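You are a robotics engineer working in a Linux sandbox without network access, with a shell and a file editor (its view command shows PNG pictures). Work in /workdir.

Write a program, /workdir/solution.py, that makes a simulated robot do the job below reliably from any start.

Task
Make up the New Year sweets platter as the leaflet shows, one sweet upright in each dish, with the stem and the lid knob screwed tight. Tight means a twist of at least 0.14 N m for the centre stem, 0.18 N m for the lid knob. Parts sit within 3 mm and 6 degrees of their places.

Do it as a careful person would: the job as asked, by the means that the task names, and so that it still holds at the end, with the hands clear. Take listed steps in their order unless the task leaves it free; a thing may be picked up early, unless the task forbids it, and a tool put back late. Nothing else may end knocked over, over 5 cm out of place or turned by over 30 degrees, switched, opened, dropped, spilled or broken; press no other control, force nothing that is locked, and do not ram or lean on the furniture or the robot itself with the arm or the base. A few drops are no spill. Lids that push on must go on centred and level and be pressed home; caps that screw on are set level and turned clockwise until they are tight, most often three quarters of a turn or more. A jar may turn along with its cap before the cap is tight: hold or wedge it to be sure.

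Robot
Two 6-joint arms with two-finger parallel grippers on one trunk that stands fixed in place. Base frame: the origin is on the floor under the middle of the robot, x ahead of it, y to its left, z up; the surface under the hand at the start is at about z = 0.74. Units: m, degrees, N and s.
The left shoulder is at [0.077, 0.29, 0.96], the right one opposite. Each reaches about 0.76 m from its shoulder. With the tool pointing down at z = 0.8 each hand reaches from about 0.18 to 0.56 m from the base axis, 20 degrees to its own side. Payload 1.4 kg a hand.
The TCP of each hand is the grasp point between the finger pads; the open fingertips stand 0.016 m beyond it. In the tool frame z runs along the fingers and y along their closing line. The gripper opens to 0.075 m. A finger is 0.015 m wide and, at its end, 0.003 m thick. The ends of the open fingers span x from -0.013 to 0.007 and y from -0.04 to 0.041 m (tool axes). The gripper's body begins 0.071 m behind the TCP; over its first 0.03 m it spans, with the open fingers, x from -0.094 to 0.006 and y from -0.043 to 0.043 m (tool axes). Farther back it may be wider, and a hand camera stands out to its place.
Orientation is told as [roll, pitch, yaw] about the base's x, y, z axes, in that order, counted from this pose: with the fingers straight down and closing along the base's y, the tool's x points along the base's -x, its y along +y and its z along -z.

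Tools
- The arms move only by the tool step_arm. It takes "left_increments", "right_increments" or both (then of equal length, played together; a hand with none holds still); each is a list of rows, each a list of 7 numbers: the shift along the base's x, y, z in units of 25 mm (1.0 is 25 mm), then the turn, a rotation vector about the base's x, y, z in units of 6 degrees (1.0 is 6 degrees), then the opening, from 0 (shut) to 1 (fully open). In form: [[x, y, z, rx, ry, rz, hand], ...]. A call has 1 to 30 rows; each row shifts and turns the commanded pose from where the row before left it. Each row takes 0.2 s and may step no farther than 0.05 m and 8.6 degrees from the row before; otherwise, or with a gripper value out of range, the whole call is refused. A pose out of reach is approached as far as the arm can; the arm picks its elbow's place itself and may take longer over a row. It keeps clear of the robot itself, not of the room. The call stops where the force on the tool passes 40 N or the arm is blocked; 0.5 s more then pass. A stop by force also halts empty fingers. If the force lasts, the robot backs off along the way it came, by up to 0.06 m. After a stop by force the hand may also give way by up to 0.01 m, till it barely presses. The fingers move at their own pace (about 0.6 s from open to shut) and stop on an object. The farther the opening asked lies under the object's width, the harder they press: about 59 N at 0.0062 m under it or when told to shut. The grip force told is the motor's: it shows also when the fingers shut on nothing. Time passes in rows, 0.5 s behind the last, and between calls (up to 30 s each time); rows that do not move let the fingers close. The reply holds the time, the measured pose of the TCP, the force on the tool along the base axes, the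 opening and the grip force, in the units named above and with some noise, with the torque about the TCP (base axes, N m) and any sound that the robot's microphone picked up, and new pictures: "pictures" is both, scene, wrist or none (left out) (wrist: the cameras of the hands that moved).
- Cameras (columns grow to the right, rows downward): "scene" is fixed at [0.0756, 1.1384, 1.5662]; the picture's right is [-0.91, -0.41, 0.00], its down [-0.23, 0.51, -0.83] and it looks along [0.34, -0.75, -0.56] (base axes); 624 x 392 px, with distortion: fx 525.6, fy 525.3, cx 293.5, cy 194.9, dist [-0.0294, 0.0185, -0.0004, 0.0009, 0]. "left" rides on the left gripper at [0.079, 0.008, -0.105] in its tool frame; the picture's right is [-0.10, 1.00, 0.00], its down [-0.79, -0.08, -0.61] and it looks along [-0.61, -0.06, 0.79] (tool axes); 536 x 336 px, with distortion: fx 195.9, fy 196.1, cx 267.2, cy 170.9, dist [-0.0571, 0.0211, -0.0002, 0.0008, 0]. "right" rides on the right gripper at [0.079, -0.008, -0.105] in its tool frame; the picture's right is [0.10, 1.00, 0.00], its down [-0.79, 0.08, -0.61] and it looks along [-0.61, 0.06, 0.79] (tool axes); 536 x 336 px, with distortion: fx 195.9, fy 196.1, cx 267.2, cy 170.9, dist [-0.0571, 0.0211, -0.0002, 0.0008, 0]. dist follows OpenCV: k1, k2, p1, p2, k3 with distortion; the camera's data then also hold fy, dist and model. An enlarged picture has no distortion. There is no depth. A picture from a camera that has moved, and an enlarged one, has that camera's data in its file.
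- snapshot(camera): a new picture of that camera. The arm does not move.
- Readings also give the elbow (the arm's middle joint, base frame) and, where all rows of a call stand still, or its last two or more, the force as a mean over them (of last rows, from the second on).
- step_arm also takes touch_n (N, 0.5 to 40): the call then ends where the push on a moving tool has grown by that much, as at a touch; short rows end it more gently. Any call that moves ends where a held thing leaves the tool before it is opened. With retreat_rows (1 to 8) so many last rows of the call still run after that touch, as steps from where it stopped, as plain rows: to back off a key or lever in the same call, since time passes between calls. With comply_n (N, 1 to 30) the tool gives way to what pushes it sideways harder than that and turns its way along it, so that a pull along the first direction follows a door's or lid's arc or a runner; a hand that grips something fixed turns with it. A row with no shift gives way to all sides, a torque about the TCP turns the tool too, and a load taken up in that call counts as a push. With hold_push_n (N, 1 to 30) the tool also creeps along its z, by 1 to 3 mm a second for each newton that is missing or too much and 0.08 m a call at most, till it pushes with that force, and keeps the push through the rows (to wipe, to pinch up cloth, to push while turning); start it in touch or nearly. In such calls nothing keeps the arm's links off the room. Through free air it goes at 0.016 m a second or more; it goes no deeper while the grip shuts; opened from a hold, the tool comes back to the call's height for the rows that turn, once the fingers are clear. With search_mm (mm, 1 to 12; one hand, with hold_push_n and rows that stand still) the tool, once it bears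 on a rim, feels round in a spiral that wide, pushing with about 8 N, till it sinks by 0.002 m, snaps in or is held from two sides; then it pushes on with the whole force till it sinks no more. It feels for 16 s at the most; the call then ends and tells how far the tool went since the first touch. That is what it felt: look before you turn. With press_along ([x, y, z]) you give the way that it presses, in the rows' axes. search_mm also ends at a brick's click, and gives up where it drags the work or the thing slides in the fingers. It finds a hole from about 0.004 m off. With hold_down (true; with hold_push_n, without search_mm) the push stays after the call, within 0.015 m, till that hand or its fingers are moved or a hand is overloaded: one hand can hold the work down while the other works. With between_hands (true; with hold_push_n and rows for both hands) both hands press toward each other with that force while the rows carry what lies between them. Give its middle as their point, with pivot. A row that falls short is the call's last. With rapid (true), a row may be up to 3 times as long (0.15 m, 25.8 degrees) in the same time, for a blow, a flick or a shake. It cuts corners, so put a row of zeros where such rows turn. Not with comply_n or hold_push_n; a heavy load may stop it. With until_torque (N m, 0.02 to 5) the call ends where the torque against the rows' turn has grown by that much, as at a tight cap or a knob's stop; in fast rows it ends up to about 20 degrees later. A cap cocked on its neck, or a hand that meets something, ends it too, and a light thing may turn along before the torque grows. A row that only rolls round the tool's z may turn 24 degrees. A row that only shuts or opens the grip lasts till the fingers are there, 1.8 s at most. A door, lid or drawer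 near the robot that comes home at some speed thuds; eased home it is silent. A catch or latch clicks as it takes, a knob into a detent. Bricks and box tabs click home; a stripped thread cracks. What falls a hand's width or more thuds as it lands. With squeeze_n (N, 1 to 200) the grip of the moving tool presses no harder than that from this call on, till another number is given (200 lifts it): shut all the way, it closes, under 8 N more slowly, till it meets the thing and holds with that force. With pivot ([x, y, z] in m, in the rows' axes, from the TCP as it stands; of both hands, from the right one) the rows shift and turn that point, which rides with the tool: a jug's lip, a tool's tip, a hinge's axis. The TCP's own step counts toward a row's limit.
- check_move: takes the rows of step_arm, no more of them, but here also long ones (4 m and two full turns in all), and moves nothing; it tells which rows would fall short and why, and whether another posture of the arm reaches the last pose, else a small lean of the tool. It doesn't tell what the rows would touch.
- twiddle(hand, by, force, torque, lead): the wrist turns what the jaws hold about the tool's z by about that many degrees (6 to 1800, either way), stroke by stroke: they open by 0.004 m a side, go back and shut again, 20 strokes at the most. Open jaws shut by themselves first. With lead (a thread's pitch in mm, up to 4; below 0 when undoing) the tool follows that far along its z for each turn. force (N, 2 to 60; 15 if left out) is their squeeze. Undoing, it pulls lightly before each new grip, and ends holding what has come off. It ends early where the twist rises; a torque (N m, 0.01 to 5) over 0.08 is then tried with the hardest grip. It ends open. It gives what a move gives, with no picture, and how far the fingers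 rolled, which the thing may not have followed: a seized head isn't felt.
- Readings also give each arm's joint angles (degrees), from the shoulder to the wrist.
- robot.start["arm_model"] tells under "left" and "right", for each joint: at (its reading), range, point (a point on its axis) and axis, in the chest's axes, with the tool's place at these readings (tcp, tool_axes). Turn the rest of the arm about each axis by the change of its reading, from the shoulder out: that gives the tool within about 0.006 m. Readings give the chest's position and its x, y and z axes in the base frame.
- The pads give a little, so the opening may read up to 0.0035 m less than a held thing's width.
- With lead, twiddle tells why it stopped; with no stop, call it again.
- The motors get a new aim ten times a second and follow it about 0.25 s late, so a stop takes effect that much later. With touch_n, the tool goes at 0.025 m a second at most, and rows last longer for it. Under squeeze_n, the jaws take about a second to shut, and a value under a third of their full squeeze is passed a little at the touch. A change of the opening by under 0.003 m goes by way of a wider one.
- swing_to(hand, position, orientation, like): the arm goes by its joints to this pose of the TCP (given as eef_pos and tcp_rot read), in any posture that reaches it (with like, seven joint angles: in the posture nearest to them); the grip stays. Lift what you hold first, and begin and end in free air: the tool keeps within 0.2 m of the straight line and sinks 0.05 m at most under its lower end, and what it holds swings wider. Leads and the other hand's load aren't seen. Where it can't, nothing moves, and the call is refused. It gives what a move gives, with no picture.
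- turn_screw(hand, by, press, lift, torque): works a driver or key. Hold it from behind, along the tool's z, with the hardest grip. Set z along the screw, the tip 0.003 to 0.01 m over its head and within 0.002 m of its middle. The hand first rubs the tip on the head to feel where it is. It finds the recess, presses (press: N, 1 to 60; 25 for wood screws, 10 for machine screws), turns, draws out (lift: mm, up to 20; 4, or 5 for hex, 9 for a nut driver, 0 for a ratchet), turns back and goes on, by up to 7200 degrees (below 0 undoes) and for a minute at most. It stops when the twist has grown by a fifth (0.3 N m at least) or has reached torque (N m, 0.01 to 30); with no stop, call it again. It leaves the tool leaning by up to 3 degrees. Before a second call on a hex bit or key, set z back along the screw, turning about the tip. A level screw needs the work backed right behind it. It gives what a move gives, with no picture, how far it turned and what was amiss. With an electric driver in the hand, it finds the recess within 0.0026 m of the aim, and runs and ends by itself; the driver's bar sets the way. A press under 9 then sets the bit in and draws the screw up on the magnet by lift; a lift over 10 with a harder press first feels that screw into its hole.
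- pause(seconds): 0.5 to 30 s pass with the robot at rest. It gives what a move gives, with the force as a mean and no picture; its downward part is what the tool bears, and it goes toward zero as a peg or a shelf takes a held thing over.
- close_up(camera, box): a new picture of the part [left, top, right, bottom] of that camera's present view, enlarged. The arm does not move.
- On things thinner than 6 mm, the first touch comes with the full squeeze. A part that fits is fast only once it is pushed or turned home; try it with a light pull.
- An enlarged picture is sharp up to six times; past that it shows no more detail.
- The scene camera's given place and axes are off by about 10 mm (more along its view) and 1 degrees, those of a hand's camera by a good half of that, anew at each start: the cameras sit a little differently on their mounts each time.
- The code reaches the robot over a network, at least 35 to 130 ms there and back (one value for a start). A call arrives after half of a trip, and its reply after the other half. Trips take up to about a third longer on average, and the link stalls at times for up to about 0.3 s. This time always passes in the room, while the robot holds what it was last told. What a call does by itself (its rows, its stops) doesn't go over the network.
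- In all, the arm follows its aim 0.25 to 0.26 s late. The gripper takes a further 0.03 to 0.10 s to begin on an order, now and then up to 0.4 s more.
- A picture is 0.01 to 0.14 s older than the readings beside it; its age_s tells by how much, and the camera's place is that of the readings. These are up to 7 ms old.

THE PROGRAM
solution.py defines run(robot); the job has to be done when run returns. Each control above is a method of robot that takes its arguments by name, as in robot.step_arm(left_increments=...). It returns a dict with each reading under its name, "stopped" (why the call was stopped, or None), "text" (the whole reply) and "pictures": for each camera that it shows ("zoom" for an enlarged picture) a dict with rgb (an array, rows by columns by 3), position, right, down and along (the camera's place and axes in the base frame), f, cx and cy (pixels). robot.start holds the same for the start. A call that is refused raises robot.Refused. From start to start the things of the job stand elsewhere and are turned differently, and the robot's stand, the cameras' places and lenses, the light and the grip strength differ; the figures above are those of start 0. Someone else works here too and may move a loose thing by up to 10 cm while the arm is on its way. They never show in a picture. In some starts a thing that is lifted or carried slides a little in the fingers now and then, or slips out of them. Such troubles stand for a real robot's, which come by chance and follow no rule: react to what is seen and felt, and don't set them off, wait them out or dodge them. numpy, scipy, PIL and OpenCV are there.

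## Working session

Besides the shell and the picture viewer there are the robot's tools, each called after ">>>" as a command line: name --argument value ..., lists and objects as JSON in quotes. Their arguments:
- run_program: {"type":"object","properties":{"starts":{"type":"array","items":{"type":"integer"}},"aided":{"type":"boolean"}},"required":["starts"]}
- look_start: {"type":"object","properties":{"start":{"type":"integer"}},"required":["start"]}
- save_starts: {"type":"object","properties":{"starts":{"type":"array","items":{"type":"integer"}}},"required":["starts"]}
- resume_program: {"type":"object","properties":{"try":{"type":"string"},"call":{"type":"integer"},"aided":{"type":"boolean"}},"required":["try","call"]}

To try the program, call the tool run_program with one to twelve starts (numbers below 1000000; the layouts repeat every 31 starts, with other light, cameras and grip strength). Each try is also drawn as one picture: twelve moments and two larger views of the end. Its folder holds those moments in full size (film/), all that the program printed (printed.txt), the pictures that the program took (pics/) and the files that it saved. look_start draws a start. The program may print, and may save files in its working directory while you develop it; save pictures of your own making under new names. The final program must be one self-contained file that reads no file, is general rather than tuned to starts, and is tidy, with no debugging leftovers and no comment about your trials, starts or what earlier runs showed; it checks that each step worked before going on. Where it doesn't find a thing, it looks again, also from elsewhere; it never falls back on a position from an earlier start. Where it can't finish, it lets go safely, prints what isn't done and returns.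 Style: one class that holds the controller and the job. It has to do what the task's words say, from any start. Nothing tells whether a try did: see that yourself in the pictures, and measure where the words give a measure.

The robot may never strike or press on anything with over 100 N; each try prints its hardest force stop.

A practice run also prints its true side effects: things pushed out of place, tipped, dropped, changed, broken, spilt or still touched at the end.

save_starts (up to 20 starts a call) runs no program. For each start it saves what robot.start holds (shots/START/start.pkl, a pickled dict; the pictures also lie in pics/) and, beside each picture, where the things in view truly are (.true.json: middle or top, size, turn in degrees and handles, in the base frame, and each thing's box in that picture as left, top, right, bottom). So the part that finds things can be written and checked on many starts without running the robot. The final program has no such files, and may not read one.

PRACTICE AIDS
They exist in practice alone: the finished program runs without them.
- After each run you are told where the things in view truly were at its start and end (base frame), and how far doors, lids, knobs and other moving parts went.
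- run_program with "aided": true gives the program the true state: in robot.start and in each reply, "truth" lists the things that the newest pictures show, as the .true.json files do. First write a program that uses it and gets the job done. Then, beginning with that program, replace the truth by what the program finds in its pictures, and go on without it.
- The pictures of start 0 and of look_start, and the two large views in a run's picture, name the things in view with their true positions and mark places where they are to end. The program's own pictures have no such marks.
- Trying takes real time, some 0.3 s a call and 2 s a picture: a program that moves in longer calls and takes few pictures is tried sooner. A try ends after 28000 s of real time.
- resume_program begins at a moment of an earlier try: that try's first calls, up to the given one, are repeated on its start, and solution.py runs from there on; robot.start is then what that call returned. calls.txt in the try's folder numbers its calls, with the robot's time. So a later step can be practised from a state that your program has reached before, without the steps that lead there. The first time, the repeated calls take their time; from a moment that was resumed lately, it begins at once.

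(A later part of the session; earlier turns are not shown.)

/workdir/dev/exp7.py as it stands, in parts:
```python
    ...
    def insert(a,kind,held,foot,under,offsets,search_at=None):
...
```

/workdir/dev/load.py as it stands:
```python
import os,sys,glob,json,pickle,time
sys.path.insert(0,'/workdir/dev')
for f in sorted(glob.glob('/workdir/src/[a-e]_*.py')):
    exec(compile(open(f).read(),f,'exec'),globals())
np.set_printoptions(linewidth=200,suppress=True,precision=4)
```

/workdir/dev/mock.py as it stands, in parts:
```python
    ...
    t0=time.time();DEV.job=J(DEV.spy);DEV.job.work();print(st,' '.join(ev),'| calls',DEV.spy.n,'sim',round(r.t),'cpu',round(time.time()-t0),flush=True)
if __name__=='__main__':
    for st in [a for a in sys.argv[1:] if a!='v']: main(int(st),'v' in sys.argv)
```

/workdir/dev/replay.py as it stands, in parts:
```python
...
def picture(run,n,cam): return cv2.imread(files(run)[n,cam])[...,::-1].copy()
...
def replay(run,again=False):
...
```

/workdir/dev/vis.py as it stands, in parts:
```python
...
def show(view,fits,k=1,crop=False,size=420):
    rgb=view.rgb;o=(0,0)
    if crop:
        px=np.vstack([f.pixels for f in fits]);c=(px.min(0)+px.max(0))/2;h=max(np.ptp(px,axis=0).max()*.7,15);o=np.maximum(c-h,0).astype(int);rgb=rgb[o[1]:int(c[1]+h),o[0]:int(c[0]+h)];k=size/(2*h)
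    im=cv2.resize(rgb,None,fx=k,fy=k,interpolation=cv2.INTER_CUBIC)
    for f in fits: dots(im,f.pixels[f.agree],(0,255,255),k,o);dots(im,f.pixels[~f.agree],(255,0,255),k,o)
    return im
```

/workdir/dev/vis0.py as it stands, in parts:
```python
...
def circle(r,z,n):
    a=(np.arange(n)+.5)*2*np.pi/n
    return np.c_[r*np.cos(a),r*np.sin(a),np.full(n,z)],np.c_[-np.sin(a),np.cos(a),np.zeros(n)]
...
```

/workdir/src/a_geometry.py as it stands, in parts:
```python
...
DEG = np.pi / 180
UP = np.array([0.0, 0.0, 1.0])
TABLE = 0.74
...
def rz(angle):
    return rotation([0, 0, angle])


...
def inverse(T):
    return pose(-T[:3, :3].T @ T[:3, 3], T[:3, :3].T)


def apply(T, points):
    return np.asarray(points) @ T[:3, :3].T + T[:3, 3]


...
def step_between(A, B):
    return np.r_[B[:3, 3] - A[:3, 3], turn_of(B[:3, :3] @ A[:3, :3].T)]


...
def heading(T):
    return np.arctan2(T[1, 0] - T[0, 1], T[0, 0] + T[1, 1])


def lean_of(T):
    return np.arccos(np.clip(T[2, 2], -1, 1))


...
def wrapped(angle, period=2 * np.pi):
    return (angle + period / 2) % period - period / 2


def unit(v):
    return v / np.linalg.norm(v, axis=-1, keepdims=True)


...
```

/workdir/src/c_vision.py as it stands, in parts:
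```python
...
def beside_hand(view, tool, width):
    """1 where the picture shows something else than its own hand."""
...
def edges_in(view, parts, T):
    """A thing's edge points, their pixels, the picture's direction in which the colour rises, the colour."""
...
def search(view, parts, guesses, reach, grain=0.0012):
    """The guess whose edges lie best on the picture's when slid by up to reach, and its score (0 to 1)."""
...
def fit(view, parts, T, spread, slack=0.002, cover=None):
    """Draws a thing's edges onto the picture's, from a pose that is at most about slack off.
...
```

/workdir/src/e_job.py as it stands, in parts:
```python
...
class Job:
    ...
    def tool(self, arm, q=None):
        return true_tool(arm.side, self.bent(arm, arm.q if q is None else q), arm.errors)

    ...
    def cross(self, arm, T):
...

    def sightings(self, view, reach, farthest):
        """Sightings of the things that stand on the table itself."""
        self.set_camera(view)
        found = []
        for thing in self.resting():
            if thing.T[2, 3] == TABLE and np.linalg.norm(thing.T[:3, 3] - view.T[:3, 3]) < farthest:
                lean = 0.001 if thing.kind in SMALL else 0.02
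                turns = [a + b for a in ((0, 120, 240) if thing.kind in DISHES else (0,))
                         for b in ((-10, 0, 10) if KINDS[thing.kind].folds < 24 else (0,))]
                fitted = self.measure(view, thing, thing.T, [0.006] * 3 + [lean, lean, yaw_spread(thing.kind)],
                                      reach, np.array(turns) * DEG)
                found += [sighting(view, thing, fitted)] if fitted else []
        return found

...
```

View /workdir/runs/021_start8/film.png

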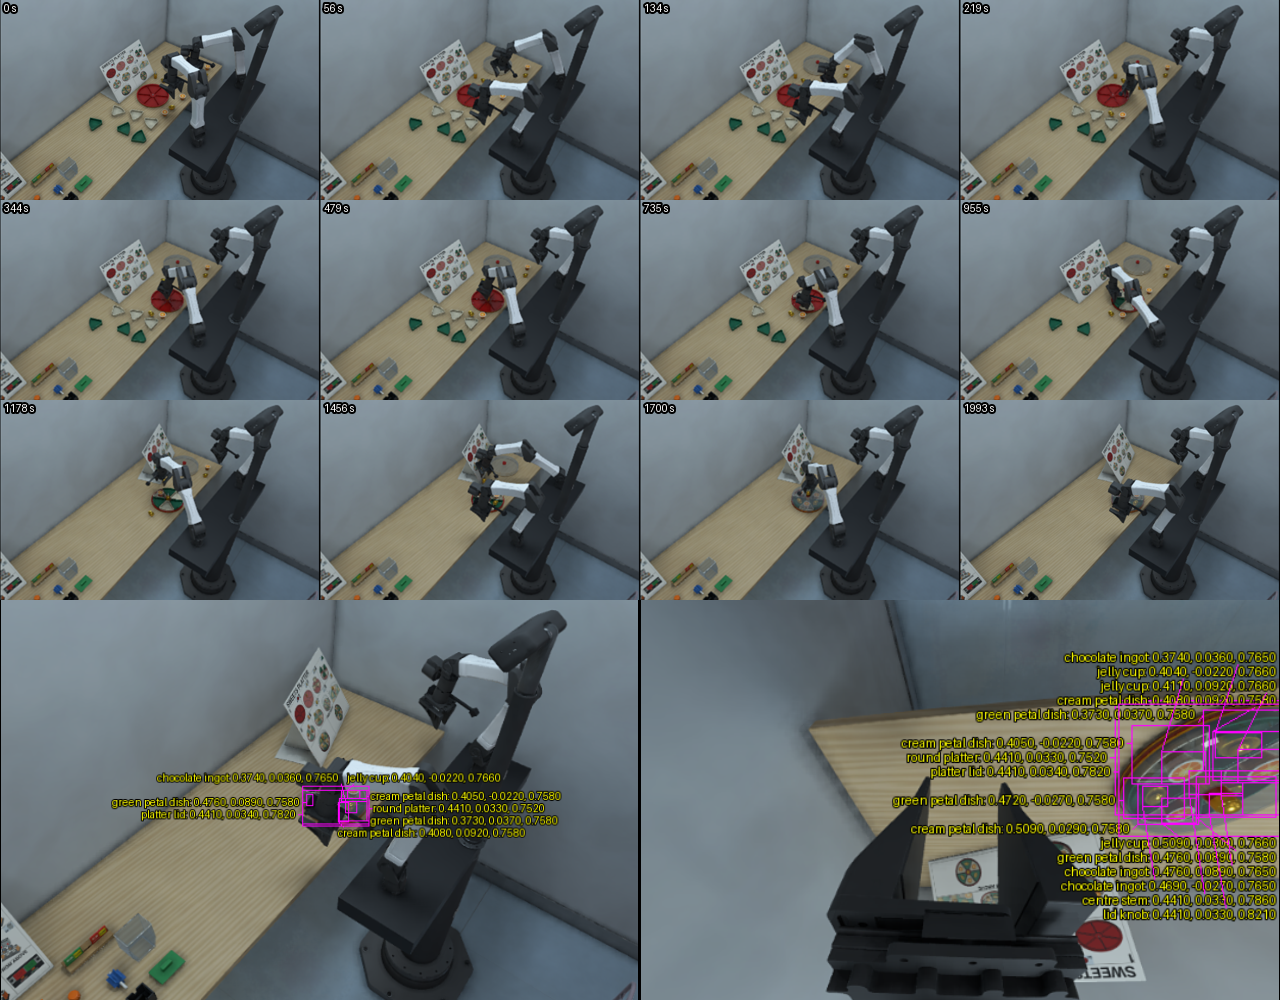

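```bash
cd /workdir; ls runs/021_start8/film; cat runs/021_start8/printed.txt | tail -5; ls runs/021_start8; python3 - <<'EOF'
import cv2,glob,numpy as np
f=sorted(glob.glob('/workdir/runs/021_start8/film/*'))
im=[cv2.imread(x) for x in f];print([i.shape for i in im])
sel=[im[k] for k in (0,7,8,11)]
cv2.imwrite('/workdir/tmp/v.png',np.vstack([np.hstack(sel[:2]),np.hstack(sel[2:])]))
EOF
grep -n "==\|carry\|hook\|PRINT\|!!" runs/021_start8/out.txt | cut -c1-170 | awk '$3>900 && $3<1250'
```

```text
00_0s.png
01_56s.png
02_134s.png
03_219s.png
04_344s.png
05_479s.png
06_735s.png
07_955s.png
08_1178s.png
09_1456s.png
10_1700s.png
11_1993s.png
Trying again: the jelly cup doesn't sit in its place.
Trying again: the chocolate ingot doesn't sit in its place.
Trying again: the chocolate ingot doesn't sit in its place.
Trying again: the lid is not where it was.
The platter is made up.
calls.txt
film
film.png
log.pkl
out.txt
pics
printed.txt
solution.py
[(400, 640, 3), (400, 640, 3), (400, 640, 3), (400, 640, 3), (400, 640, 3), (400, 640, 3), (400, 640, 3), (400, 640, 3), (400, 640, 3), (400, 640, 3), (400, 640, 3), (400, 640, 3)]
260: 522  961.4  == advance green
261: 522  961.4  carry left green#6 [508.6 435.6 0.0 y-140] to [370.6 39.6 6.0 y178] seat strain 0.24 tilt 10 at [41. -4.]
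278: 547 1006.7  == advance green
279: 547 1006.7  carry left green#7 [683.9 513.9 0.0 y52] to [375.0 -230.0 0.0 y-40] spot strain 1.35 tilt 50 at [ -8. -29.]
290: 569 1055.0  == advance green
291: 569 1055.0  carry right green#7 [375.0 -230.0 0.0 y-40] to [467.0 -21.1 6.0 y-62] seat strain 0.14 tilt 10 at [41. -4.]
293: 574 1067.0  PRINT Trying again: the green dish has been moved.
296: 577 1073.3  == advance green
297: 577 1073.3  carry right green#7 [387.2 -239.2 0.0 y-33] to [467.0 -21.1 6.0 y-62] seat strain 0.23 tilt 20 at [41. -6.]
322: 610 1128.1  == advance green
323: 610 1128.1  == advance jelly
324: 610 1128.1  carry left jelly#9 [369.8 193.4 0.0 y-15] to [501.6 37.5 8.0 y-92] seat strain 0.21 tilt 20 at [-6.  0.]
340: 634 1172.7  PRINT Trying again: the jelly cup doesn't sit in its place.
343: 637 1178.3  == advance jelly
344: 637 1178.3  carry left jelly#9 [504.3 35.1 9.7 y-32] to [502.9 37.9 8.0 y-92] seat strain 1.24 tilt 20 at [-6.  0.]
362: 663 1222.0  == advance jelly
363: 663 1222.0  carry left jelly#8 [358.2 -127.2 0.0 y-60] to [403.1 98.8 8.0 y28] seat strain 0.20 tilt 20 at [-6.  0.]
```

View /workdir/tmp/v.png

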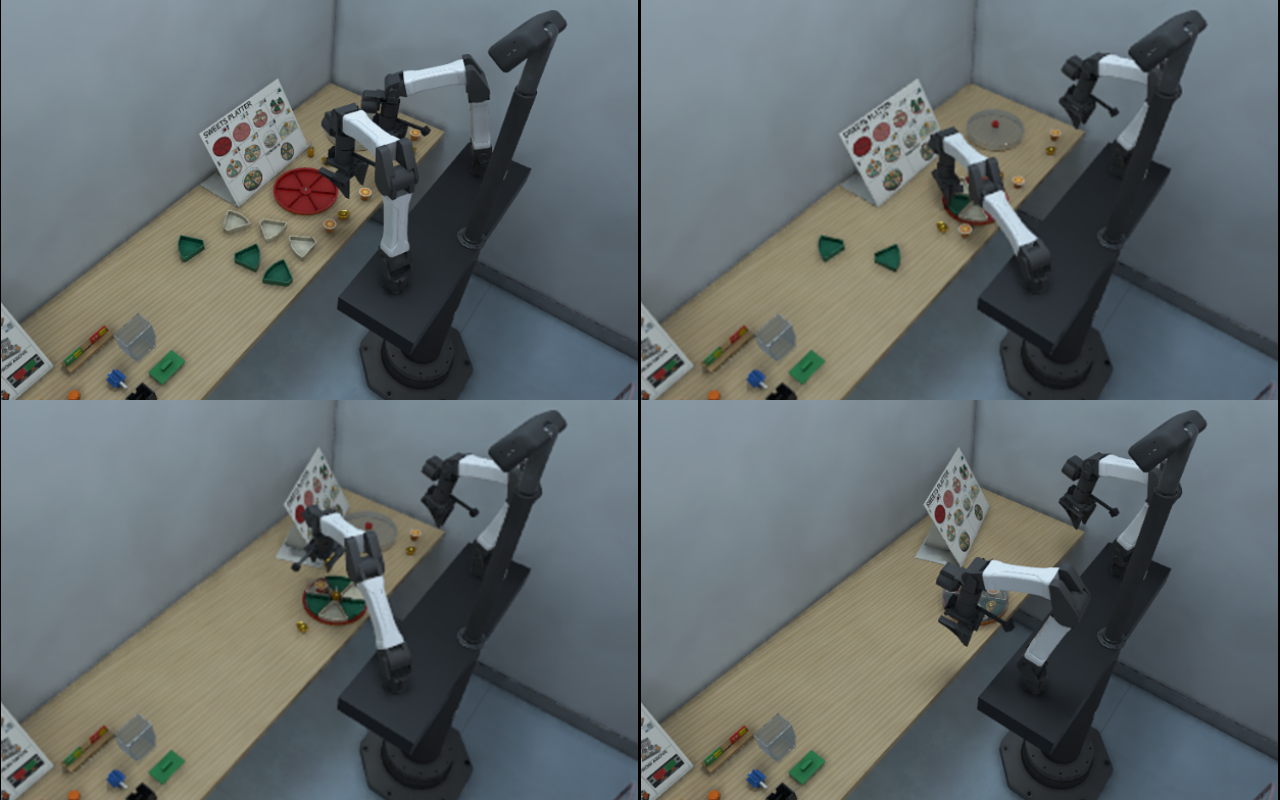

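```bash
cd /workdir; python3 - <<'EOF'
import cv2,glob,numpy as np
T=[]
for s in (0,1,2,3,4,5,6,8,9,12,14,17):
    f=sorted(glob.glob(f'/workdir/runs/021_start{s}/film/*'))
    a,b=(cv2.imread(x)[20:260,130:450] for x in (f[0],f[-1]))
    m=cv2.addWeighted(a,.5,b,.5,0);cv2.putText(m,str(s),(5,20),0,.7,(0,255,255),2);T.append(m)
cv2.imwrite('/workdir/tmp/v.png',np.vstack([np.hstack(T[k:k+4]) for k in (0,4,8)]))
import pickle
L=pickle.load(open('/workdir/runs/021_start8/log.pkl','rb'))['log']
for n in range(555,562):
    nm,k,r=L[n];print(n+1,nm,len(k.get('left_increments',[])),r.get('left_eef_pos'),r.get('left_ft_force'),r.get('text','')[:0],[l[:150] for l in r.get('text','').split('\n') if 'reach' in l or 'heard' in l])
    if len(k.get('left_increments',[]))>20: print((np.array(L[n-1][2].get('left_eef_pos',L[n-2][2].get('left_eef_pos')))+np.cumsum(np.array(k['left_increments'])[:,:3]*.025,0)).round(2).tolist())
EOF
```

```text
556 step_arm 5 [0.7112, 0.4848, 0.7795] [0.0, 0.5, -0.5]  []
557 step_arm 5 [0.7118, 0.485, 0.7825] [5.3, 1.1, -2.3]  []
558 step_arm 1 [0.7114, 0.4845, 0.7813] [-1.9, -0.6, -0.4]  []
559 step_arm 2 [0.7116, 0.4842, 0.7814] [-2.5, -0.4, 0.4]  []
560 step_arm 10 [0.7131, 0.4847, 0.8077] [7.9, 2.3, -3.1]  []
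561 swing_to 0 [0.7125, 0.485, 0.8067] [1.3, 0.2, -1.1]  []
562 step_arm 30 [0.3685, -0.2521, 0.9143] [4.8, -8.3, -0.3]  []
[[0.72, 0.48, 0.84], [0.72, 0.48, 0.86], [0.72, 0.48, 0.88], [0.71, 0.48, 0.9], [0.71, 0.48, 0.92], [0.71, 0.48, 0.89], [0.72, 0.46, 0.91], [0.72, 0.44, 0.93], [0.73, 0.4, 0.93], [0.73, 0.36, 0.93], [0.73, 0.32, 0.92], [0.73, 0.28, 0.92], [0.72, 0.25, 0.92], [0.72, 0.21, 0.92], [0.71, 0.17, 0.92], [0.7, 0.13, 0.92], [0.69, 0.1, 0.92], [0.67, 0.06, 0.92], [0.66, 0.03, 0.92], [0.64, -0.01, 0.92], [0.62, -0.04, 0.92], [0.59, -0.07, 0.92], [0.57, -0.1, 0.92], [0.55, -0.12, 0.93], [0.52, -0.15, 0.93], [0.49, -0.18, 0.93], [0.46, -0.2, 0.93], [0.43, -0.22, 0.93], [0.4, -0.24, 0.93], [0.37, -0.25, 0.93]]
```

View /workdir/tmp/v.png

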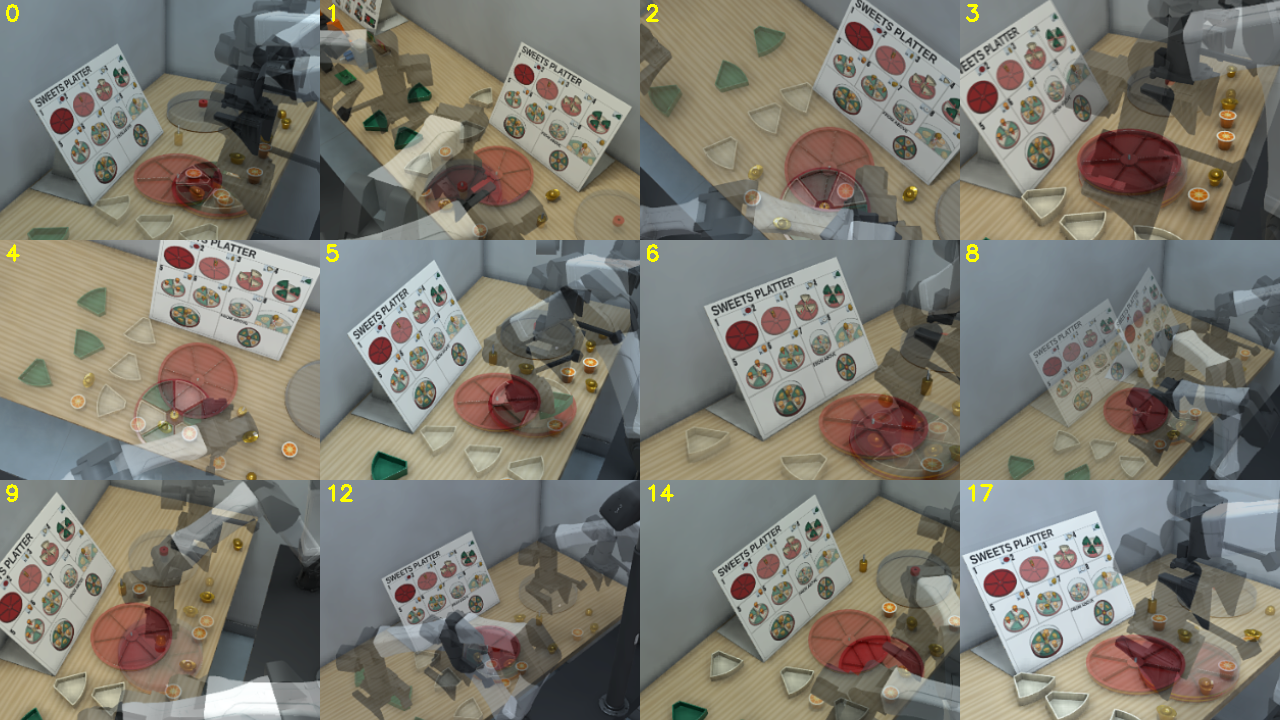

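```bash
cd /workdir; cat > dev/show.py <<'EOF'
"""show(run, n, things): picture n of a run with edges drawn; needs replay cache."""
import sys;sys.path.insert(0,'/workdir/dev')
from load import *
from replay import *
def mkview(v):
    im=picture(v.run,v.n,v.cam);w=SimpleNamespace(**vars(v));w.image=cv2.GaussianBlur(np.float32(im),(0,0),.6);w.rgb=im;w.size=np.array(im.shape[1::-1]);w.free=beside_hand(w,w.tool,w.width);return w
def draw(w,items,scale=1,crop=None):
    im=cv2.resize(w.rgb[...,::-1],None,fx=scale,fy=scale,interpolation=cv2.INTER_CUBIC)
    for parts,T,col in items:
        for u,v in edges_in(w,parts,T)[1]: cv2.circle(im,(int((u+.5)*scale),int((v+.5)*scale)),1,col,-1)
    return im
def tile(ims,cols,size):
    out=[]
    for i in ims:
        s=min(size[0]/i.shape[1],size[1]/i.shape[0]);i=cv2.resize(i,None,fx=s,fy=s,interpolation=cv2.INTER_AREA);c=np.zeros((size[1],size[0],3),np.uint8);c[:i.shape[0],:i.shape[1]]=i[:size[1],:size[0]];out.append(c)
    out+=[np.zeros_like(out[0])]*(-len(out)%cols)
    cv2.imwrite('/workdir/tmp/v.png',np.vstack([np.hstack(out[k:k+cols]) for k in range(0,len(out),cols)]))
EOF
(for s in 9 3 1 17 12 8; do python3 dev/replay.py 021_start$s; done > tmp/rep1.txt 2>&1 &) ; (for s in 0 2 4 6 5 14; do python3 dev/replay.py 021_start$s; done > tmp/rep2.txt 2>&1 &); for s in 1 3 6 8 12 17; do echo "--- $s"; awk '/carry .* knob/{p=1;c=0} p&&/check_hold|look_after|land|pick|descend|PRINT/{if(c++<9)print}' runs/021_start$s/out.txt | head -9 | cut -c1-150; done
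```

```text
--- 1
 387  781.5    look_after -> knob [376.3 -526.2 0.0 y-30] err mm [5.3 4.8] z 0.0 yaw 0.0 tilt est 0.0 true 0
 389  787.6    descend -> miss [-1.1  0.1 -0.3]
 391  790.4   pick -> F [-1.2, 0.1, -0.1] M [0.01, -0.04, -0.01] w 0.0253
 396  802.1   look_after -> platter [420.9 -26.8 0.0 y-5] err mm [-2.1  5.2] z 0.0 yaw 0.9 tilt est 0.0 true 0
 397  802.1   check_hold change [-0.4  1.7  2.2  0.9  0.3  0.1] err mm [-2.4  2.1] z 4.7 yaw 0.0 tilt est 2.7 true 2
 402  812.4   land aimed [ 0.2 -0.2 -0.1] sank -3.6 of 8.0 end [ 1.3 -0.1  3.6] q6 -65 F [-4.6, -3.3, 4.3] M [0.03, 0.05, -0.01] w 0.0253
 404  814.7   look_after -> platter [420.4 -25.6 0.0 y-5] err mm [-2.6  6.4] z 0.0 yaw 0.9 tilt est 0.0 true 0
 405  814.7   check_hold change [ 0.  -0.1  0.4  0.  -0.1 -0. ] err mm [-3.5  2.5] z 4.1 yaw 0.0 tilt est 1.8 true 1
 407  817.2   look_after -> platter [419.6 -24.6 0.0 y-5] err mm [-3.4  7.4] z 0.0 yaw 1.0 tilt est 0.0 true 0
--- 3
 302  622.6    look_after -> knob [300.2 -410.9 0.0 y-30] err mm [-3.8  5.1] z 0.0 yaw 0.0 tilt est 0.0 true 0
 303  627.1    descend -> miss [-1.6  1.2  0. ]
 305  629.8   pick -> F [-0.6, -0.3, -0.2] M [-0.01, 0.0, -0.01] w 0.0253
 309  639.5   look_after -> platter [413.8 17.6 0.0 y-6] err mm [-6.2  3.6] z 0.0 yaw 0.4 tilt est 0.0 true 0
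 310  639.5   check_hold change [ 0.1 -0.2  0.8 -0.3 -0.1 -0.1] err mm [-8.1  4.1] z 4.1 yaw 0.0 tilt est 2.8 true 3
 312  641.7   look_after -> platter [412.4 18.8 0.0 y-5] err mm [-7.6  4.8] z 0.0 yaw 0.6 tilt est 0.0 true 0
 313  641.7   check_hold change [-0.3  0.   0.4 -0.   0.1 -0. ] err mm [-9.7  5.7] z 4.4 yaw 0.0 tilt est 2.1 true 3
 317  650.2   land aimed [ 0.  0. -0.] sank -3.3 of 8.0 end [1.4 0.1 3.3] q6 60 F [-6.8, -5.1, 3.8] M [-0.02, -0.05, -0.05] w 0.0253
 319  652.5   look_after -> platter [412.7 19.1 0.0 y-5] err mm [-7.3  5.1] z 0.0 yaw 0.7 tilt est 0.0 true 0
--- 6
 858 1626.4    look_after -> knob [312.8 -435.8 0.0 y-30] err mm [ 3.8 -0.8] z 0.0 yaw 0.0 tilt est 0.0 true 0
 859 1630.7    descend -> miss [-1.3  0.4 -0.6]
 861 1633.3   pick -> F [-1.3, 0.6, -0.5] M [-0.03, -0.06, -0.01] w 0.0269
 865 1642.7   look_after -> platter [414.5 23.0 0.0 y-7] err mm [ 4.5 -4. ] z 0.0 yaw -0.2 tilt est 0.0 true 0
 866 1642.7   check_hold change [ 0.   0.5  0.8  0.8 -0.4  0.3] err mm [ 1.3 -3.3] z 4.2 yaw 0.0 tilt est 3.6 true 3
 868 1645.1   look_after -> platter [412.8 25.0 0.0 y-7] err mm [ 2.8 -2. ] z 0.0 yaw 0.1 tilt est 0.0 true 0
 869 1645.1   check_hold change [-0.2  0.2  0.3  0.2 -0.   0.1] err mm [-0.6 -0.9] z 4.5 yaw 0.0 tilt est 2.1 true 2
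 871 1647.2   look_after -> platter [412.3 25.1 0.0 y-7] err mm [ 2.3 -1.9] z 0.0 yaw 0.2 tilt est 0.0 true 0
 872 1647.2   check_hold change [-0.2  0.1  0.2 -0.   0.  -0. ] err mm [-0.6 -0.7] z 4.5 yaw 0.0 tilt est 1.9 true 1
--- 8
 905 1614.7    look_after -> knob [436.2 -124.0 0.0 y60] err mm [-4.8  6. ] z 0.0 yaw 0.0 tilt est 0.0 true 0
 906 1619.1    descend -> miss [-0.6  1.2  0.2]
 908 1621.5   pick -> F [-2.2, -0.7, -0.6] M [0.03, 0.01, 0.02] w 0.0265
 912 1628.3   look_after -> platter [432.8 36.3 0.0 y-2] err mm [-8.2  3.3] z 0.0 yaw -0.1 tilt est 0.0 true 0
 913 1628.3   check_hold change [ 0.1  0.2  1.   0.2 -0.2 -0. ] err mm [-8.   3.4] z 3.2 yaw 0.0 tilt est 3.4 true 3
 919 1640.5   land aimed [ 0.1 -0.3 -0. ] sank 5.3 of 8.0 end [ 0.6 -0.2 -5.3] q6 -49 F [-5.1, -3.5, 0.8] M [0.0, 0.07, 0.01] w 0.0264
 924 1648.1    look_after -> knob [432.2 39.3 72.1 y88] err mm [-9.2  6.4] z 0.1 yaw 0.0 tilt est 1.9 true 0
 928 1659.4   look_after -> platter [435.6 40.2 0.0 y-2] err mm [-5.4  7.2] z 0.0 yaw 0.3 tilt est 0.0 true 0
 930 1665.2   descend -> miss [ 0.8 -0.8  0.1]
--- 12
 706 1391.7    look_after -> knob [337.8 -399.3 0.0 y-15] err mm [-14.2  -8.3] z 0.0 yaw 0.0 tilt est 0.0 true 0
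 709 1399.4    descend -> miss [-0.9  0.3 -0.3]
 711 1401.5   pick -> F [0.5, -0.2, -0.3] M [-0.02, -0.04, -0.03] w 0.0268
 715 1411.8   look_after -> platter [421.3 21.2 0.0 y-3] err mm [ -5.7 -12.8] z 0.0 yaw -1.5 tilt est 0.0 true 0
 716 1411.8   check_hold change [-0.1 -0.4  0.5 -0.1  0.3  0.1] err mm [ -4.6 -13.6] z 3.6 yaw 0.0 tilt est 2.4 true 2
 718 1414.1   look_after -> platter [419.9 22.5 0.0 y-2] err mm [ -7.1 -11.5] z 0.0 yaw -1.3 tilt est 0.0 true 0
 719 1414.1   check_hold change [-0.1 -0.4  0.3 -0.2  0.2  0.1] err mm [ -6.4 -12.1] z 3.4 yaw 0.0 tilt est 2.0 true 2
 721 1416.4   look_after -> platter [419.6 23.4 0.0 y-2] err mm [ -7.4 -10.6] z 0.0 yaw -1.4 tilt est 0.0 true 0
 722 1416.4   check_hold change [-0.  -0.4  0.3 -0.1  0.1  0. ] err mm [ -6.  -13.1] z 4.1 yaw 0.0 tilt est 2.1 true 3
--- 17
 378  735.3    look_after -> knob [409.1 -362.5 0.0 y-15] err mm [-8.9  3.5] z 0.0 yaw 0.0 tilt est 0.0 true 0
 380  741.0    descend -> miss [-1.8  0.6 -0.4]
 382  743.7   pick -> F [-0.3, 1.4, -0.5] M [-0.03, -0.05, 0.0] w 0.0251
 386  752.2   look_after -> platter [416.1 31.7 0.0 y-8] err mm [-12.9   2.7] z 0.0 yaw -0.0 tilt est 0.0 true 0
 387  752.2   check_hold change [-0.5  0.2 -0.1  0.   0.2 -0. ] err mm [-13.6   2.8] z 4.4 yaw 0.0 tilt est 2.8 true 3
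 389  754.3   look_after -> platter [413.9 32.7 0.0 y-8] err mm [-15.1   3.7] z 0.0 yaw 0.3 tilt est 0.0 true 0
 390  754.3   check_hold change [-0.3  0.1  0.2 -0.   0.1 -0. ] err mm [-15.4   6.5] z 5.8 yaw 0.0 tilt est 2.1 true 2
 392  756.4   look_after -> platter [416.0 33.9 0.0 y-8] err mm [-13.    4.9] z 0.0 yaw 0.2 tilt est 0.0 true 0
 393  756.4   check_hold change [-0.2  0.   0.1 -0.1  0.1 -0. ] err mm [-14.7   4.9] z 4.7 yaw 0.0 tilt est 1.9 true 2
```

```bash
cd /workdir; cat > tmp/c1.py <<'EOF'
import re,glob,numpy as np,collections
D=collections.defaultdict(list)
for f in sorted(glob.glob('/workdir/runs/021_start*/out.txt')):
    kind=None;pl=None
    for l in open(f):
        m=re.search(r'carry (\w+) (\w+)#.* (seat|spot) strain',l)
        if m: kind=m[2];seat=m[3];side=m[1];pl=None;first=True
        m=re.search(r'look_after -> platter .*err mm \[\s*(\S+)\s+(\S+?)\s*\]',l)
        if m: pl=np.array([float(m[1]),float(m[2])])
        m=re.search(r'check_hold .*err mm \[\s*(\S+)\s+(\S+?)\s*\] z (\S+)',l)
        if m and pl is not None and seat=='seat': last=[float(m[1])-pl[0],float(m[2])-pl[1],float(m[3])]
        m=re.search(r'land aimed .* sank (\S+) of (\S+)',l)
        if m and first and seat=='seat': D[kind].append((f.split('/')[3][9:],side[0],*np.round(last,1).tolist(),float(m[1])));first=False
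for k,v in D.items():
    a=np.array([x[2:] for x in v]);print(k,len(v),'mean',a.mean(0).round(1),'sd',a.std(0).round(1))
    if k in('stem','lid','knob'): print('   ',v)
EOF
python3 tmp/c1.py; cat tmp/rep1.txt tmp/rep2.txt
```

```text
stem 11 mean [ 0.1 -0.5  2.   2.7] sd [0.7 1.  1.  3.3]
    [('0', 'l', 0.6, 0.6, 0.0, 1.5), ('1', 'r', -0.6, -2.1, 1.8, -0.6), ('12', 'r', 0.3, 0.9, 2.3, 5.7), ('17', 'r', -0.6, -1.3, 2.0, -1.1), ('2', 'r', 1.4, -2.3, 4.3, -2.8), ('3', 'r', 1.0, 0.3, 2.4, 5.5), ('4', 'r', 0.1, 0.0, 2.3, 3.8), ('5', 'r', -0.5, -0.1, 1.3, -0.2), ('6', 'r', -0.3, -0.6, 2.0, 6.0), ('8', 'r', -1.2, -0.5, 2.0, 6.4), ('9', 'r', 0.5, -0.4, 1.3, 5.7)]
cream 25 mean [-0.4  0.4  1.6  4.9] sd [1.1 0.9 1.2 1.6]
green 28 mean [0.8 0.3 1.2 2.5] sd [2.2 3.4 1.9 3.3]
jelly 17 mean [-0.1 -0.3  1.8 -2.6] sd [1.1 1.4 0.8 0.7]
ingot 15 mean [ 0.5  0.1  1.3 -2.4] sd [1.4 1.8 1.4 1.1]
lid 7 mean [-0.4 -0.2  5.8  7.4] sd [0.8 0.4 1.1 0.9]
    [('1', 'r', -1.1, -0.5, 7.0, 6.4), ('12', 'r', 1.0, -0.6, 6.8, 7.2), ('17', 'r', -1.7, -0.5, 5.2, 8.0), ('3', 'r', -0.6, 0.5, 6.8, 7.4), ('6', 'r', -0.2, -0.4, 5.4, 8.5), ('8', 'r', -0.4, -0.2, 3.5, 5.7), ('9', 'r', 0.1, 0.2, 5.7, 8.3)]
knob 20 mean [-0.5 -0.5  5.  -2. ] sd [1.7 1.6 1.8 4. ]
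    [('1', 'r', -0.3, -3.1, 4.7, -3.6), ('12', 'r', 1.4, -2.5, 4.1, -3.1), ('12', 'r', 1.5, -0.4, 3.2, 4.8), ('17', 'r', -1.7, 0.0, 4.7, -3.4), ('17', 'r', -1.1, 0.7, 3.6, 4.5), ('3', 'r', -2.1, 0.9, 4.4, -3.3), ('3', 'r', -3.1, 1.4, 3.4, -3.3), ('3', 'r', 1.6, 0.7, 4.8, 3.3), ('3', 'r', 0.7, -1.4, 3.3, 4.8), ('6', 'r', -2.9, 1.2, 4.5, -4.3), ('6', 'r', -1.9, 1.4, 5.6, -4.8), ('6', 'r', -0.7, -3.0, 5.3, -4.7), ('6', 'r', -4.3, 0.2, 2.6, -2.3), ('8', 'r', 0.2, 0.1, 3.2, 5.3), ('9', 'r', 0.8, -0.6, 4.9, -4.4), ('9', 'r', 0.7, -3.5, 5.3, -4.7), ('9', 'r', 0.8, 0.2, 9.0, -0.2), ('9', 'r', -1.5, 1.5, 6.5, -5.8), ('9', 'r', 1.9, -2.1, 8.6, -6.8), ('9', 'r', 0.9, -2.3, 8.1, -7.2)]
```

```bash
cd /workdir; sleep 200; cat tmp/rep1.txt tmp/rep2.txt; cat > tmp/c2.py <<'EOF'
import sys;sys.path.insert(0,'/workdir/dev')
from show import *
R=replay('021_start9');ims=[]
for n in (349,350,570,571):
    w=mkview(R.views[n]);it=[]
    for r in R.rec:
        if r.n==n and r.T is not None and r.kind in('platter','knob'): it+=[(r.parts,r.T,(0,255,0))];print(n,r.kind,r.match,r.shown,(step_between(r.guess,r.T)/np.repeat([1e-3,DEG],3)).round(1))
    ims.append(draw(w,it,2))
tile(ims,2,(900,600))
EOF
python3 tmp/c2.py
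```

```text
021_start0 811
349 platter 0.732620320855615 0.7727272727272727 [ 0.9  0.3 -0.7 -0.5 -0.5 -0. ]
350 knob 0.7428571428571429 0.5833333333333334 [ 0.9 -2.3  2.4  0.9 -0.6 -0. ]
570 platter 0.7956989247311828 0.7848101265822784 [-1.2  3.7 -5.4  1.1  0.6 -0. ]
571 knob 0.8918918918918919 0.6166666666666667 [ 0.7 -3.1  2.8 -0.1  1.8 -0. ]
```

View /workdir/tmp/v.png

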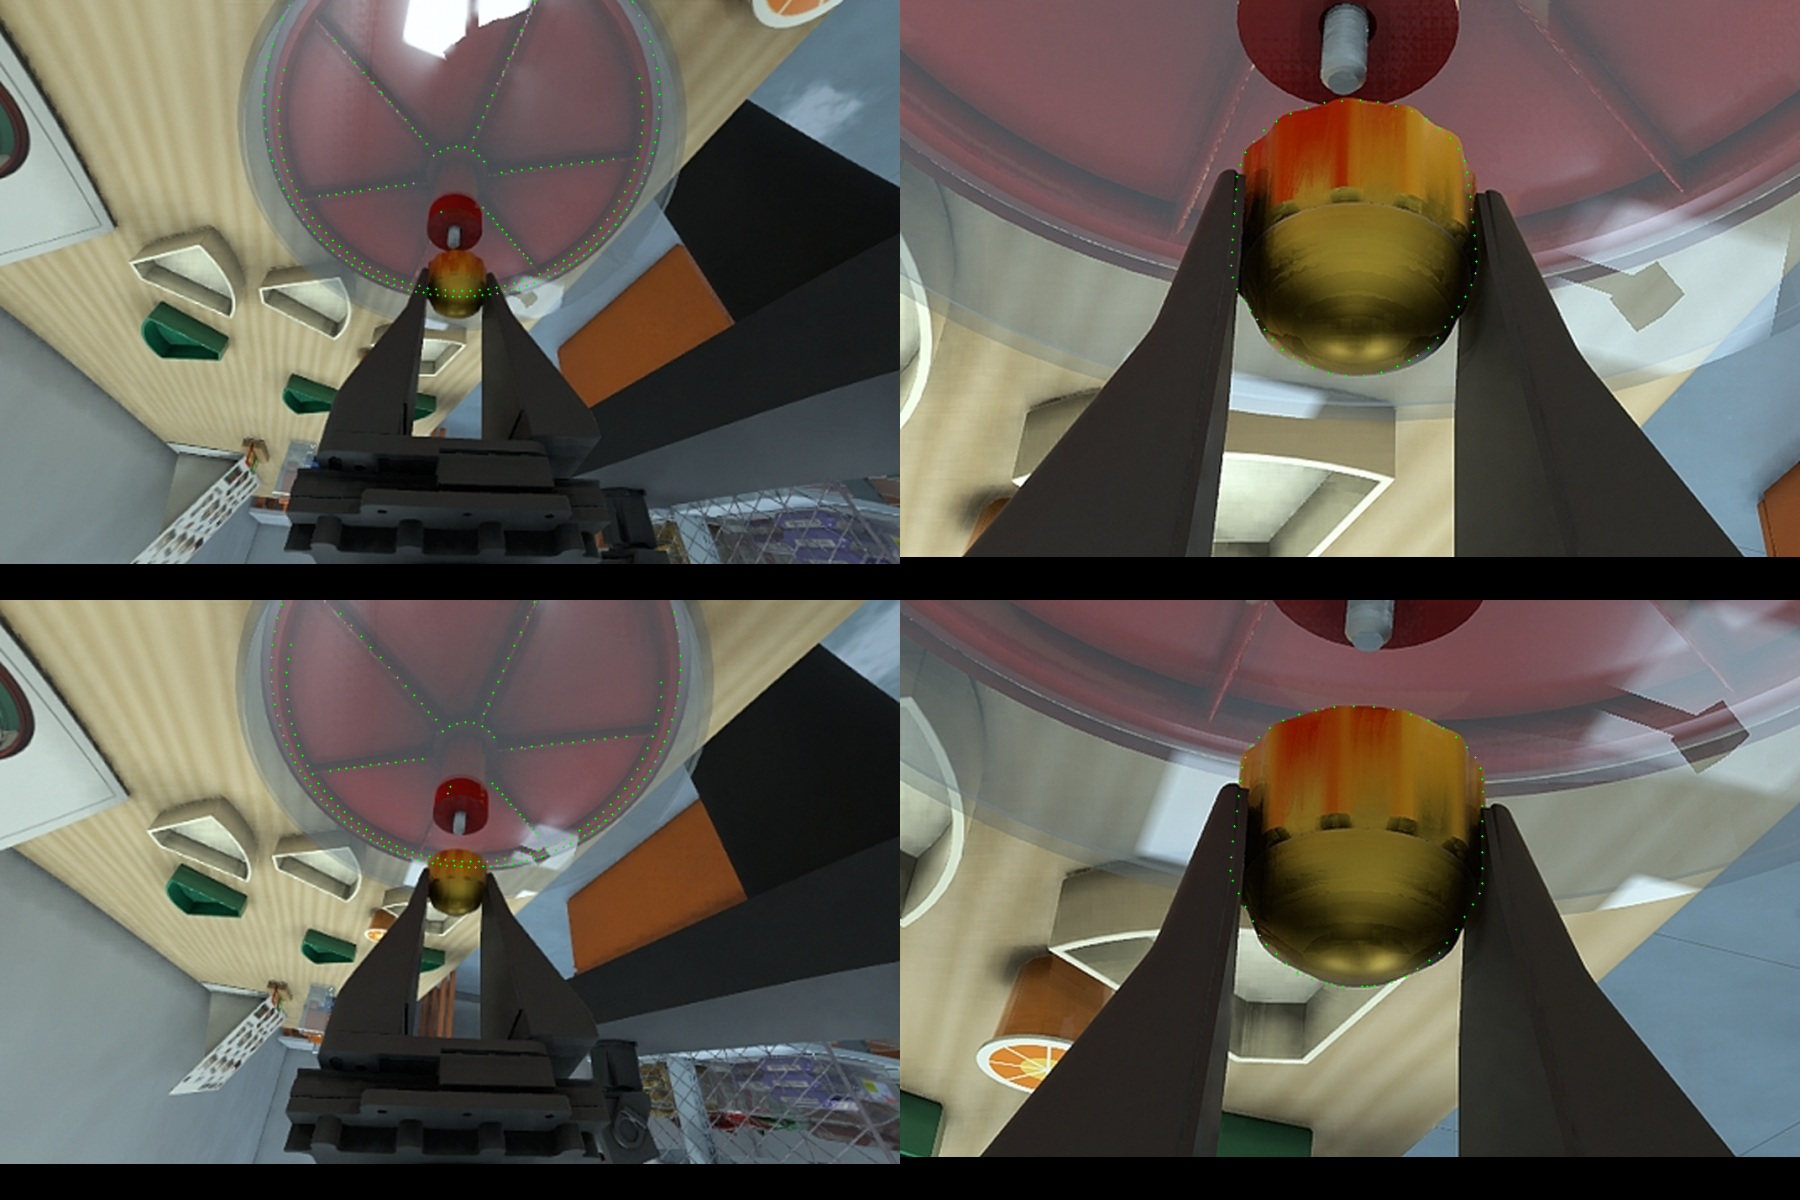

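```bash
cd /workdir; cat tmp/rep1.txt tmp/rep2.txt; ps aux | grep replay | head -3; cat dev/shapefit.py; python3 - <<'EOF'
import pickle
L=pickle.load(open('/workdir/runs/021_start9/log.pkl','rb'))['log']
for t in L[349][2]['truth']: print(t)
EOF
```

```text
021_start9 2305
021_start3 1350
021_start1 807
021_start17 783
021_start12 760
021_start8 818
021_start0 811
021_start2 1153
021_start4 1238
021_start6 1024
021_start5 623
021_start14 318
agent     7726  0.0  0.0   4320  2660 ?        S    03:22   0:00 grep replay
import lib
from lib import *
from scipy.spatial import cKDTree
def reshape(): lib.SHAPES=lib.shapes()
def fit_shape(kind,views,keys,sig=.002,rounds=4,slack=.003):
    """views: list of (view,T0,spread)"""
    g0={k:G[k] for k in keys};Ts=[v[1] for v in views]
    for it in range(rounds):
        A=np.eye(len(keys))/sig**2;b=np.array([g0[k]-G[k] for k in keys])/sig**2;F=[]
        for i,(v,T0,sp) in enumerate(views):
            f=fit(v,kind,T0 if it==0 else Ts[i],sp,slack=slack if it==0 else .0015);Ts[i]=f.T;F.append(f)
        def resid(v,T,f):
            _,px,n,_=edges_in(v,kind,T);j=cKDTree(np.c_[px,n*8]).query(np.c_[f.pixels,f.normals*8])[1]
            return ((px[j]-f.found)*n[j]).sum(1)
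        R0=[resid(v,T,f) for (v,_,_),T,f in zip(views,Ts,F)];Gs=[[] for _ in views]
        for k in keys:
            G[k]+=2e-5;reshape()
            for i,((v,_,_),T,f) in enumerate(zip(views,Ts,F)): Gs[i].append((resid(v,T,f)-R0[i])/2e-5)
            G[k]-=2e-5
        reshape()
        for i,((v,T0,sp),T,f) in enumerate(zip(views,Ts,F)):
            J=np.stack([(resid(v,moved(T,1e-5*e),f)-R0[i])/1e-5 for e in np.eye(6)],1);Gm=np.array(Gs[i]).T
            d=pixels_per_metre(v,T);ok=(abs(Gm).max(1)<4*d)&(abs(J[:,:3]).max(1)<4*d);sc=max(.7,.0005*d)
            w=ok*(np.abs(R0[i])<5*sc)*(f.weights>1e-3*f.weights.max())/(1+(R0[i]/sc)**2)/sc**2;Jf=np.c_[J,Gm];H=Jf.T@(Jf*w[:,None]);g=-Jf.T@(w*R0[i])
            P=np.diag(1/np.square(sp));H[:6,:6]+=P;g[:6]-=P@step_between(T0,T);K=H[6:,:6]@np.linalg.inv(H[:6,:6])
            A+=H[6:,6:]-K@H[:6,6:];b+=g[6:]-K@g[:6]
        for k,x in zip(keys,np.linalg.solve(A,b)): G[k]+=x
        reshape()
    print(kind,{k:round(float(G[k])*1e3,2) for k in keys})
    return F
{'name': 'round platter', 'centre': [0.401, 0.002, 0.752], 'size': [0.238, 0.238, 0.024], 'yaw': -91.0, 'tilt': 0, 'foot_top_z': [0.74, 0.764]}
{'name': 'cream petal dish', 'centre': [0.364, 0.22, 0.752], 'size': [0.104, 0.084, 0.024], 'yaw': -156.0, 'tilt': 0, 'foot_top_z': [0.74, 0.764]}
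{'name': 'jelly cup', 'centre': [0.413, 0.277, 0.756], 'size': [0.044, 0.044, 0.032], 'yaw': 52.0, 'tilt': 0, 'foot_top_z': [0.74, 0.772]}
{'name': 'green petal dish', 'centre': [0.354, 0.393, 0.752], 'size': [0.104, 0.084, 0.024], 'yaw': 59.0, 'tilt': 0, 'foot_top_z': [0.74, 0.764]}
{'name': 'chocolate ingot', 'centre': [0.366, -0.175, 0.755], 'size': [0.048, 0.033, 0.031], 'yaw': 0.0, 'tilt': 0, 'foot_top_z': [0.74, 0.771]}
{'name': 'cream petal dish', 'centre': [0.491, 0.169, 0.752], 'size': [0.104, 0.084, 0.024], 'yaw': 92.0, 'tilt': 0, 'foot_top_z': [0.74, 0.764]}
{'name': 'jelly cup', 'centre': [0.309, -0.142, 0.756], 'size': [0.044, 0.044, 0.032], 'yaw': -175.0, 'tilt': 0, 'foot_top_z': [0.74, 0.772]}
{'name': 'green petal dish', 'centre': [0.482, 0.427, 0.752], 'size': [0.104, 0.084, 0.024], 'yaw': -83.0, 'tilt': 0, 'foot_top_z': [0.74, 0.764]}
{'name': 'chocolate ingot', 'centre': [0.334, -0.244, 0.755], 'size': [0.048, 0.033, 0.031], 'yaw': 7.0, 'tilt': 0, 'foot_top_z': [0.74, 0.771]}
{'name': 'cream petal dish', 'centre': [0.599, 0.174, 0.752], 'size': [0.104, 0.084, 0.024], 'yaw': 95.0, 'tilt': 0, 'foot_top_z': [0.74, 0.764]}
{'name': 'jelly cup', 'centre': [0.538, -0.199, 0.756], 'size': [0.044, 0.044, 0.032], 'yaw': 2.0, 'tilt': 0, 'foot_top_z': [0.74, 0.772]}
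{'name': 'green petal dish', 'centre': [0.635, 0.314, 0.752], 'size': [0.104, 0.084, 0.024], 'yaw': -99.0, 'tilt': 0, 'foot_top_z': [0.74, 0.764]}
{'name': 'chocolate ingot', 'centre': [0.297, -0.503, 0.755], 'size': [0.048, 0.033, 0.031], 'yaw': 118.0, 'tilt': 0, 'foot_top_z': [0.74, 0.771]}
{'name': 'platter lid', 'centre': [0.401, 0.002, 0.782], 'size': [0.236, 0.232, 0.051], 'yaw': 30.0, 'tilt': 0, 'foot_top_z': [0.757, 0.808]}
{'name': 'centre stem', 'centre': [0.401, 0.002, 0.786], 'size': [0.025, 0.025, 0.068], 'yaw': 3.0, 'tilt': 0, 'foot_top_z': [0.752, 0.82]}
{'name': 'lid knob', 'centre': [0.398, 0.002, 0.849], 'size': [0.028, 0.028, 0.026], 'yaw': 115.0, 'tilt': 2, 'foot_top_z': [0.836, 0.863]}
```

```bash
cd /workdir; cat > tmp/c3.py <<'EOF'
import sys;sys.path.insert(0,'/workdir/dev')
from show import *
NAME={'round platter':'platter','cream petal dish':'cream','green petal dish':'green','jelly cup':'jelly','chocolate ingot':'ingot','platter lid':'lid','centre stem':'stem','lid knob':'knob'}
H=dict(platter=.012,cream=.012,green=.012,jelly=.016,ingot=.0155,lid=.0255,stem=.034,knob=.013)
def tru(v,kind,T):
    c=[t for t in v.truth or [] if NAME.get(t['name'])==kind]
    return min(c,key=lambda t:np.linalg.norm(np.array(t['centre'])-apply(T,H[kind]*UP))) if c else None
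if __name__=='__main__':
  import collections
  D=collections.defaultdict(list)
  for s in (0,1,2,3,4,5,6,8,9,12,14,17):
    R=replay(f'021_start{s}');pl=None
    for r in R.rec:
        if r.T is None: continue
        v=R.views[r.n]
        if r.kind=='platter' and r.caller=='sightings': pl=r
        if r.held and pl is not None and pl.n==r.n-1:
            a,b=tru(v,r.kind,r.T),tru(R.views[pl.n],'platter',pl.T)
            if a is None or b is None: continue
            # true place of the held thing as the camera would have it, going by the platter's own fit
            P=R.views[pl.n].T@inverse(pl.C)@pl.T
            dyaw=wrapped(heading(P)-(b['yaw']+90)*DEG,np.pi/3)
            true=apply(P,H['platter']*UP)+P[:3,:3]@rz(-heading(P)+dyaw)@(np.array(a['centre'])-b['centre'])
            ray=unit(true-v.T[:3,3]);side=unit(np.cross(ray,v.T[:3,1]));ax=np.array([side,np.cross(ray,side),ray])
            W=np.array([r.tool[:3,1]*[1,1,0],np.cross(r.tool[:3,1],UP),UP])
            D[r.kind].append(np.r_[s,ax@(apply(r.T,H[r.kind]*UP)-true)*1e3,ax@(apply(r.guess,H[r.kind]*UP)-true)*1e3,(P[2,3]-TABLE)*1e3,lean_of(P)/DEG,pl.match,r.match])
  for k,v in D.items():
    v=np.array(v);S=np.unique(v[:,0]);m=np.array([np.median(v[v[:,0]==s],0) for s in S])
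    print(k,len(v),'fit(side,up,ray) guess(side,up,ray) platter z, lean, matches\n   mean',m.mean(0)[1:].round(2),'\n   sd  ',m.std(0)[1:].round(2))
    if k=='knob': print(m.round(1))
EOF
python3 tmp/c3.py
```

```text
stem 80 fit(side,up,ray) guess(side,up,ray) platter z, lean, matches
   mean [ 0.12 -1.22 -2.96  0.26 -0.91 -1.31 -0.13  0.2   0.95  0.73] 
   sd   [0.47 0.42 1.68 0.35 0.61 1.1  0.25 0.12 0.02 0.11]
cream 61 fit(side,up,ray) guess(side,up,ray) platter z, lean, matches
   mean [-0.23  0.08 -0.44 -0.34  0.08 -0.22  0.05  0.2   0.95  0.98] 
   sd   [0.15 0.28 0.53 0.2  0.26 0.72 0.11 0.06 0.05 0.01]
green 197 fit(side,up,ray) guess(side,up,ray) platter z, lean, matches
   mean [-1.26  0.23  3.89 -1.13  0.13  2.07  0.09  0.22  0.89  0.88] 
   sd   [1.29 0.76 5.74 1.2  0.8  3.68 0.12 0.12 0.03 0.09]
jelly 29 fit(side,up,ray) guess(side,up,ray) platter z, lean, matches
   mean [ 0.06 -0.69  0.25  0.12 -0.6  -0.08 -0.13  0.18  0.9   0.72] 
   sd   [0.2  0.52 0.55 0.22 0.52 0.67 0.27 0.11 0.06 0.03]
ingot 35 fit(side,up,ray) guess(side,up,ray) platter z, lean, matches
   mean [-0.8  -0.81  1.56 -0.24 -0.83 -0.36 -0.1   0.22  0.92  0.82] 
   sd   [0.27 0.3  0.76 0.42 0.45 0.5  0.07 0.05 0.04 0.02]
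lid 18 fit(side,up,ray) guess(side,up,ray) platter z, lean, matches
   mean [-0.17 -0.16  0.37 -0.19 -0.09 -0.49  0.34  0.22  0.89  0.75] 
   sd   [0.4  0.31 0.33 0.37 0.41 0.56 0.23 0.06 0.05 0.13]
knob 604 fit(side,up,ray) guess(side,up,ray) platter z, lean, matches
   mean [-0.11 -1.65 -7.59 -0.15 -1.51 -6.43 -0.09  0.22  0.82  0.88] 
   sd   [0.35 1.13 2.29 0.34 1.19 3.02 0.3  0.16 0.06 0.02]
[[  1.    0.4  -0.6  -9.    0.3  -0.7  -8.5   0.1   0.2   0.8   0.9]
 [  3.    0.   -0.9  -8.3   0.2  -0.9  -7.3   0.1   0.5   0.8   0.9]
 [  6.   -0.2  -1.5  -7.2  -0.1  -1.5  -6.3   0.    0.1   0.9   0.9]
 [  8.   -0.8  -1.4  -4.5  -0.8  -0.5  -0.5  -0.4   0.2   0.9   0.9]
 [  9.   -0.2  -4.3 -12.   -0.3  -4.3 -11.1  -0.7   0.3   0.8   0.9]
 [ 12.    0.1  -1.5  -6.2  -0.1  -1.4  -5.7   0.1   0.1   0.9   0.9]
 [ 17.   -0.2  -1.4  -5.9  -0.1  -1.3  -5.6   0.1   0.1   0.7   0.9]]
```

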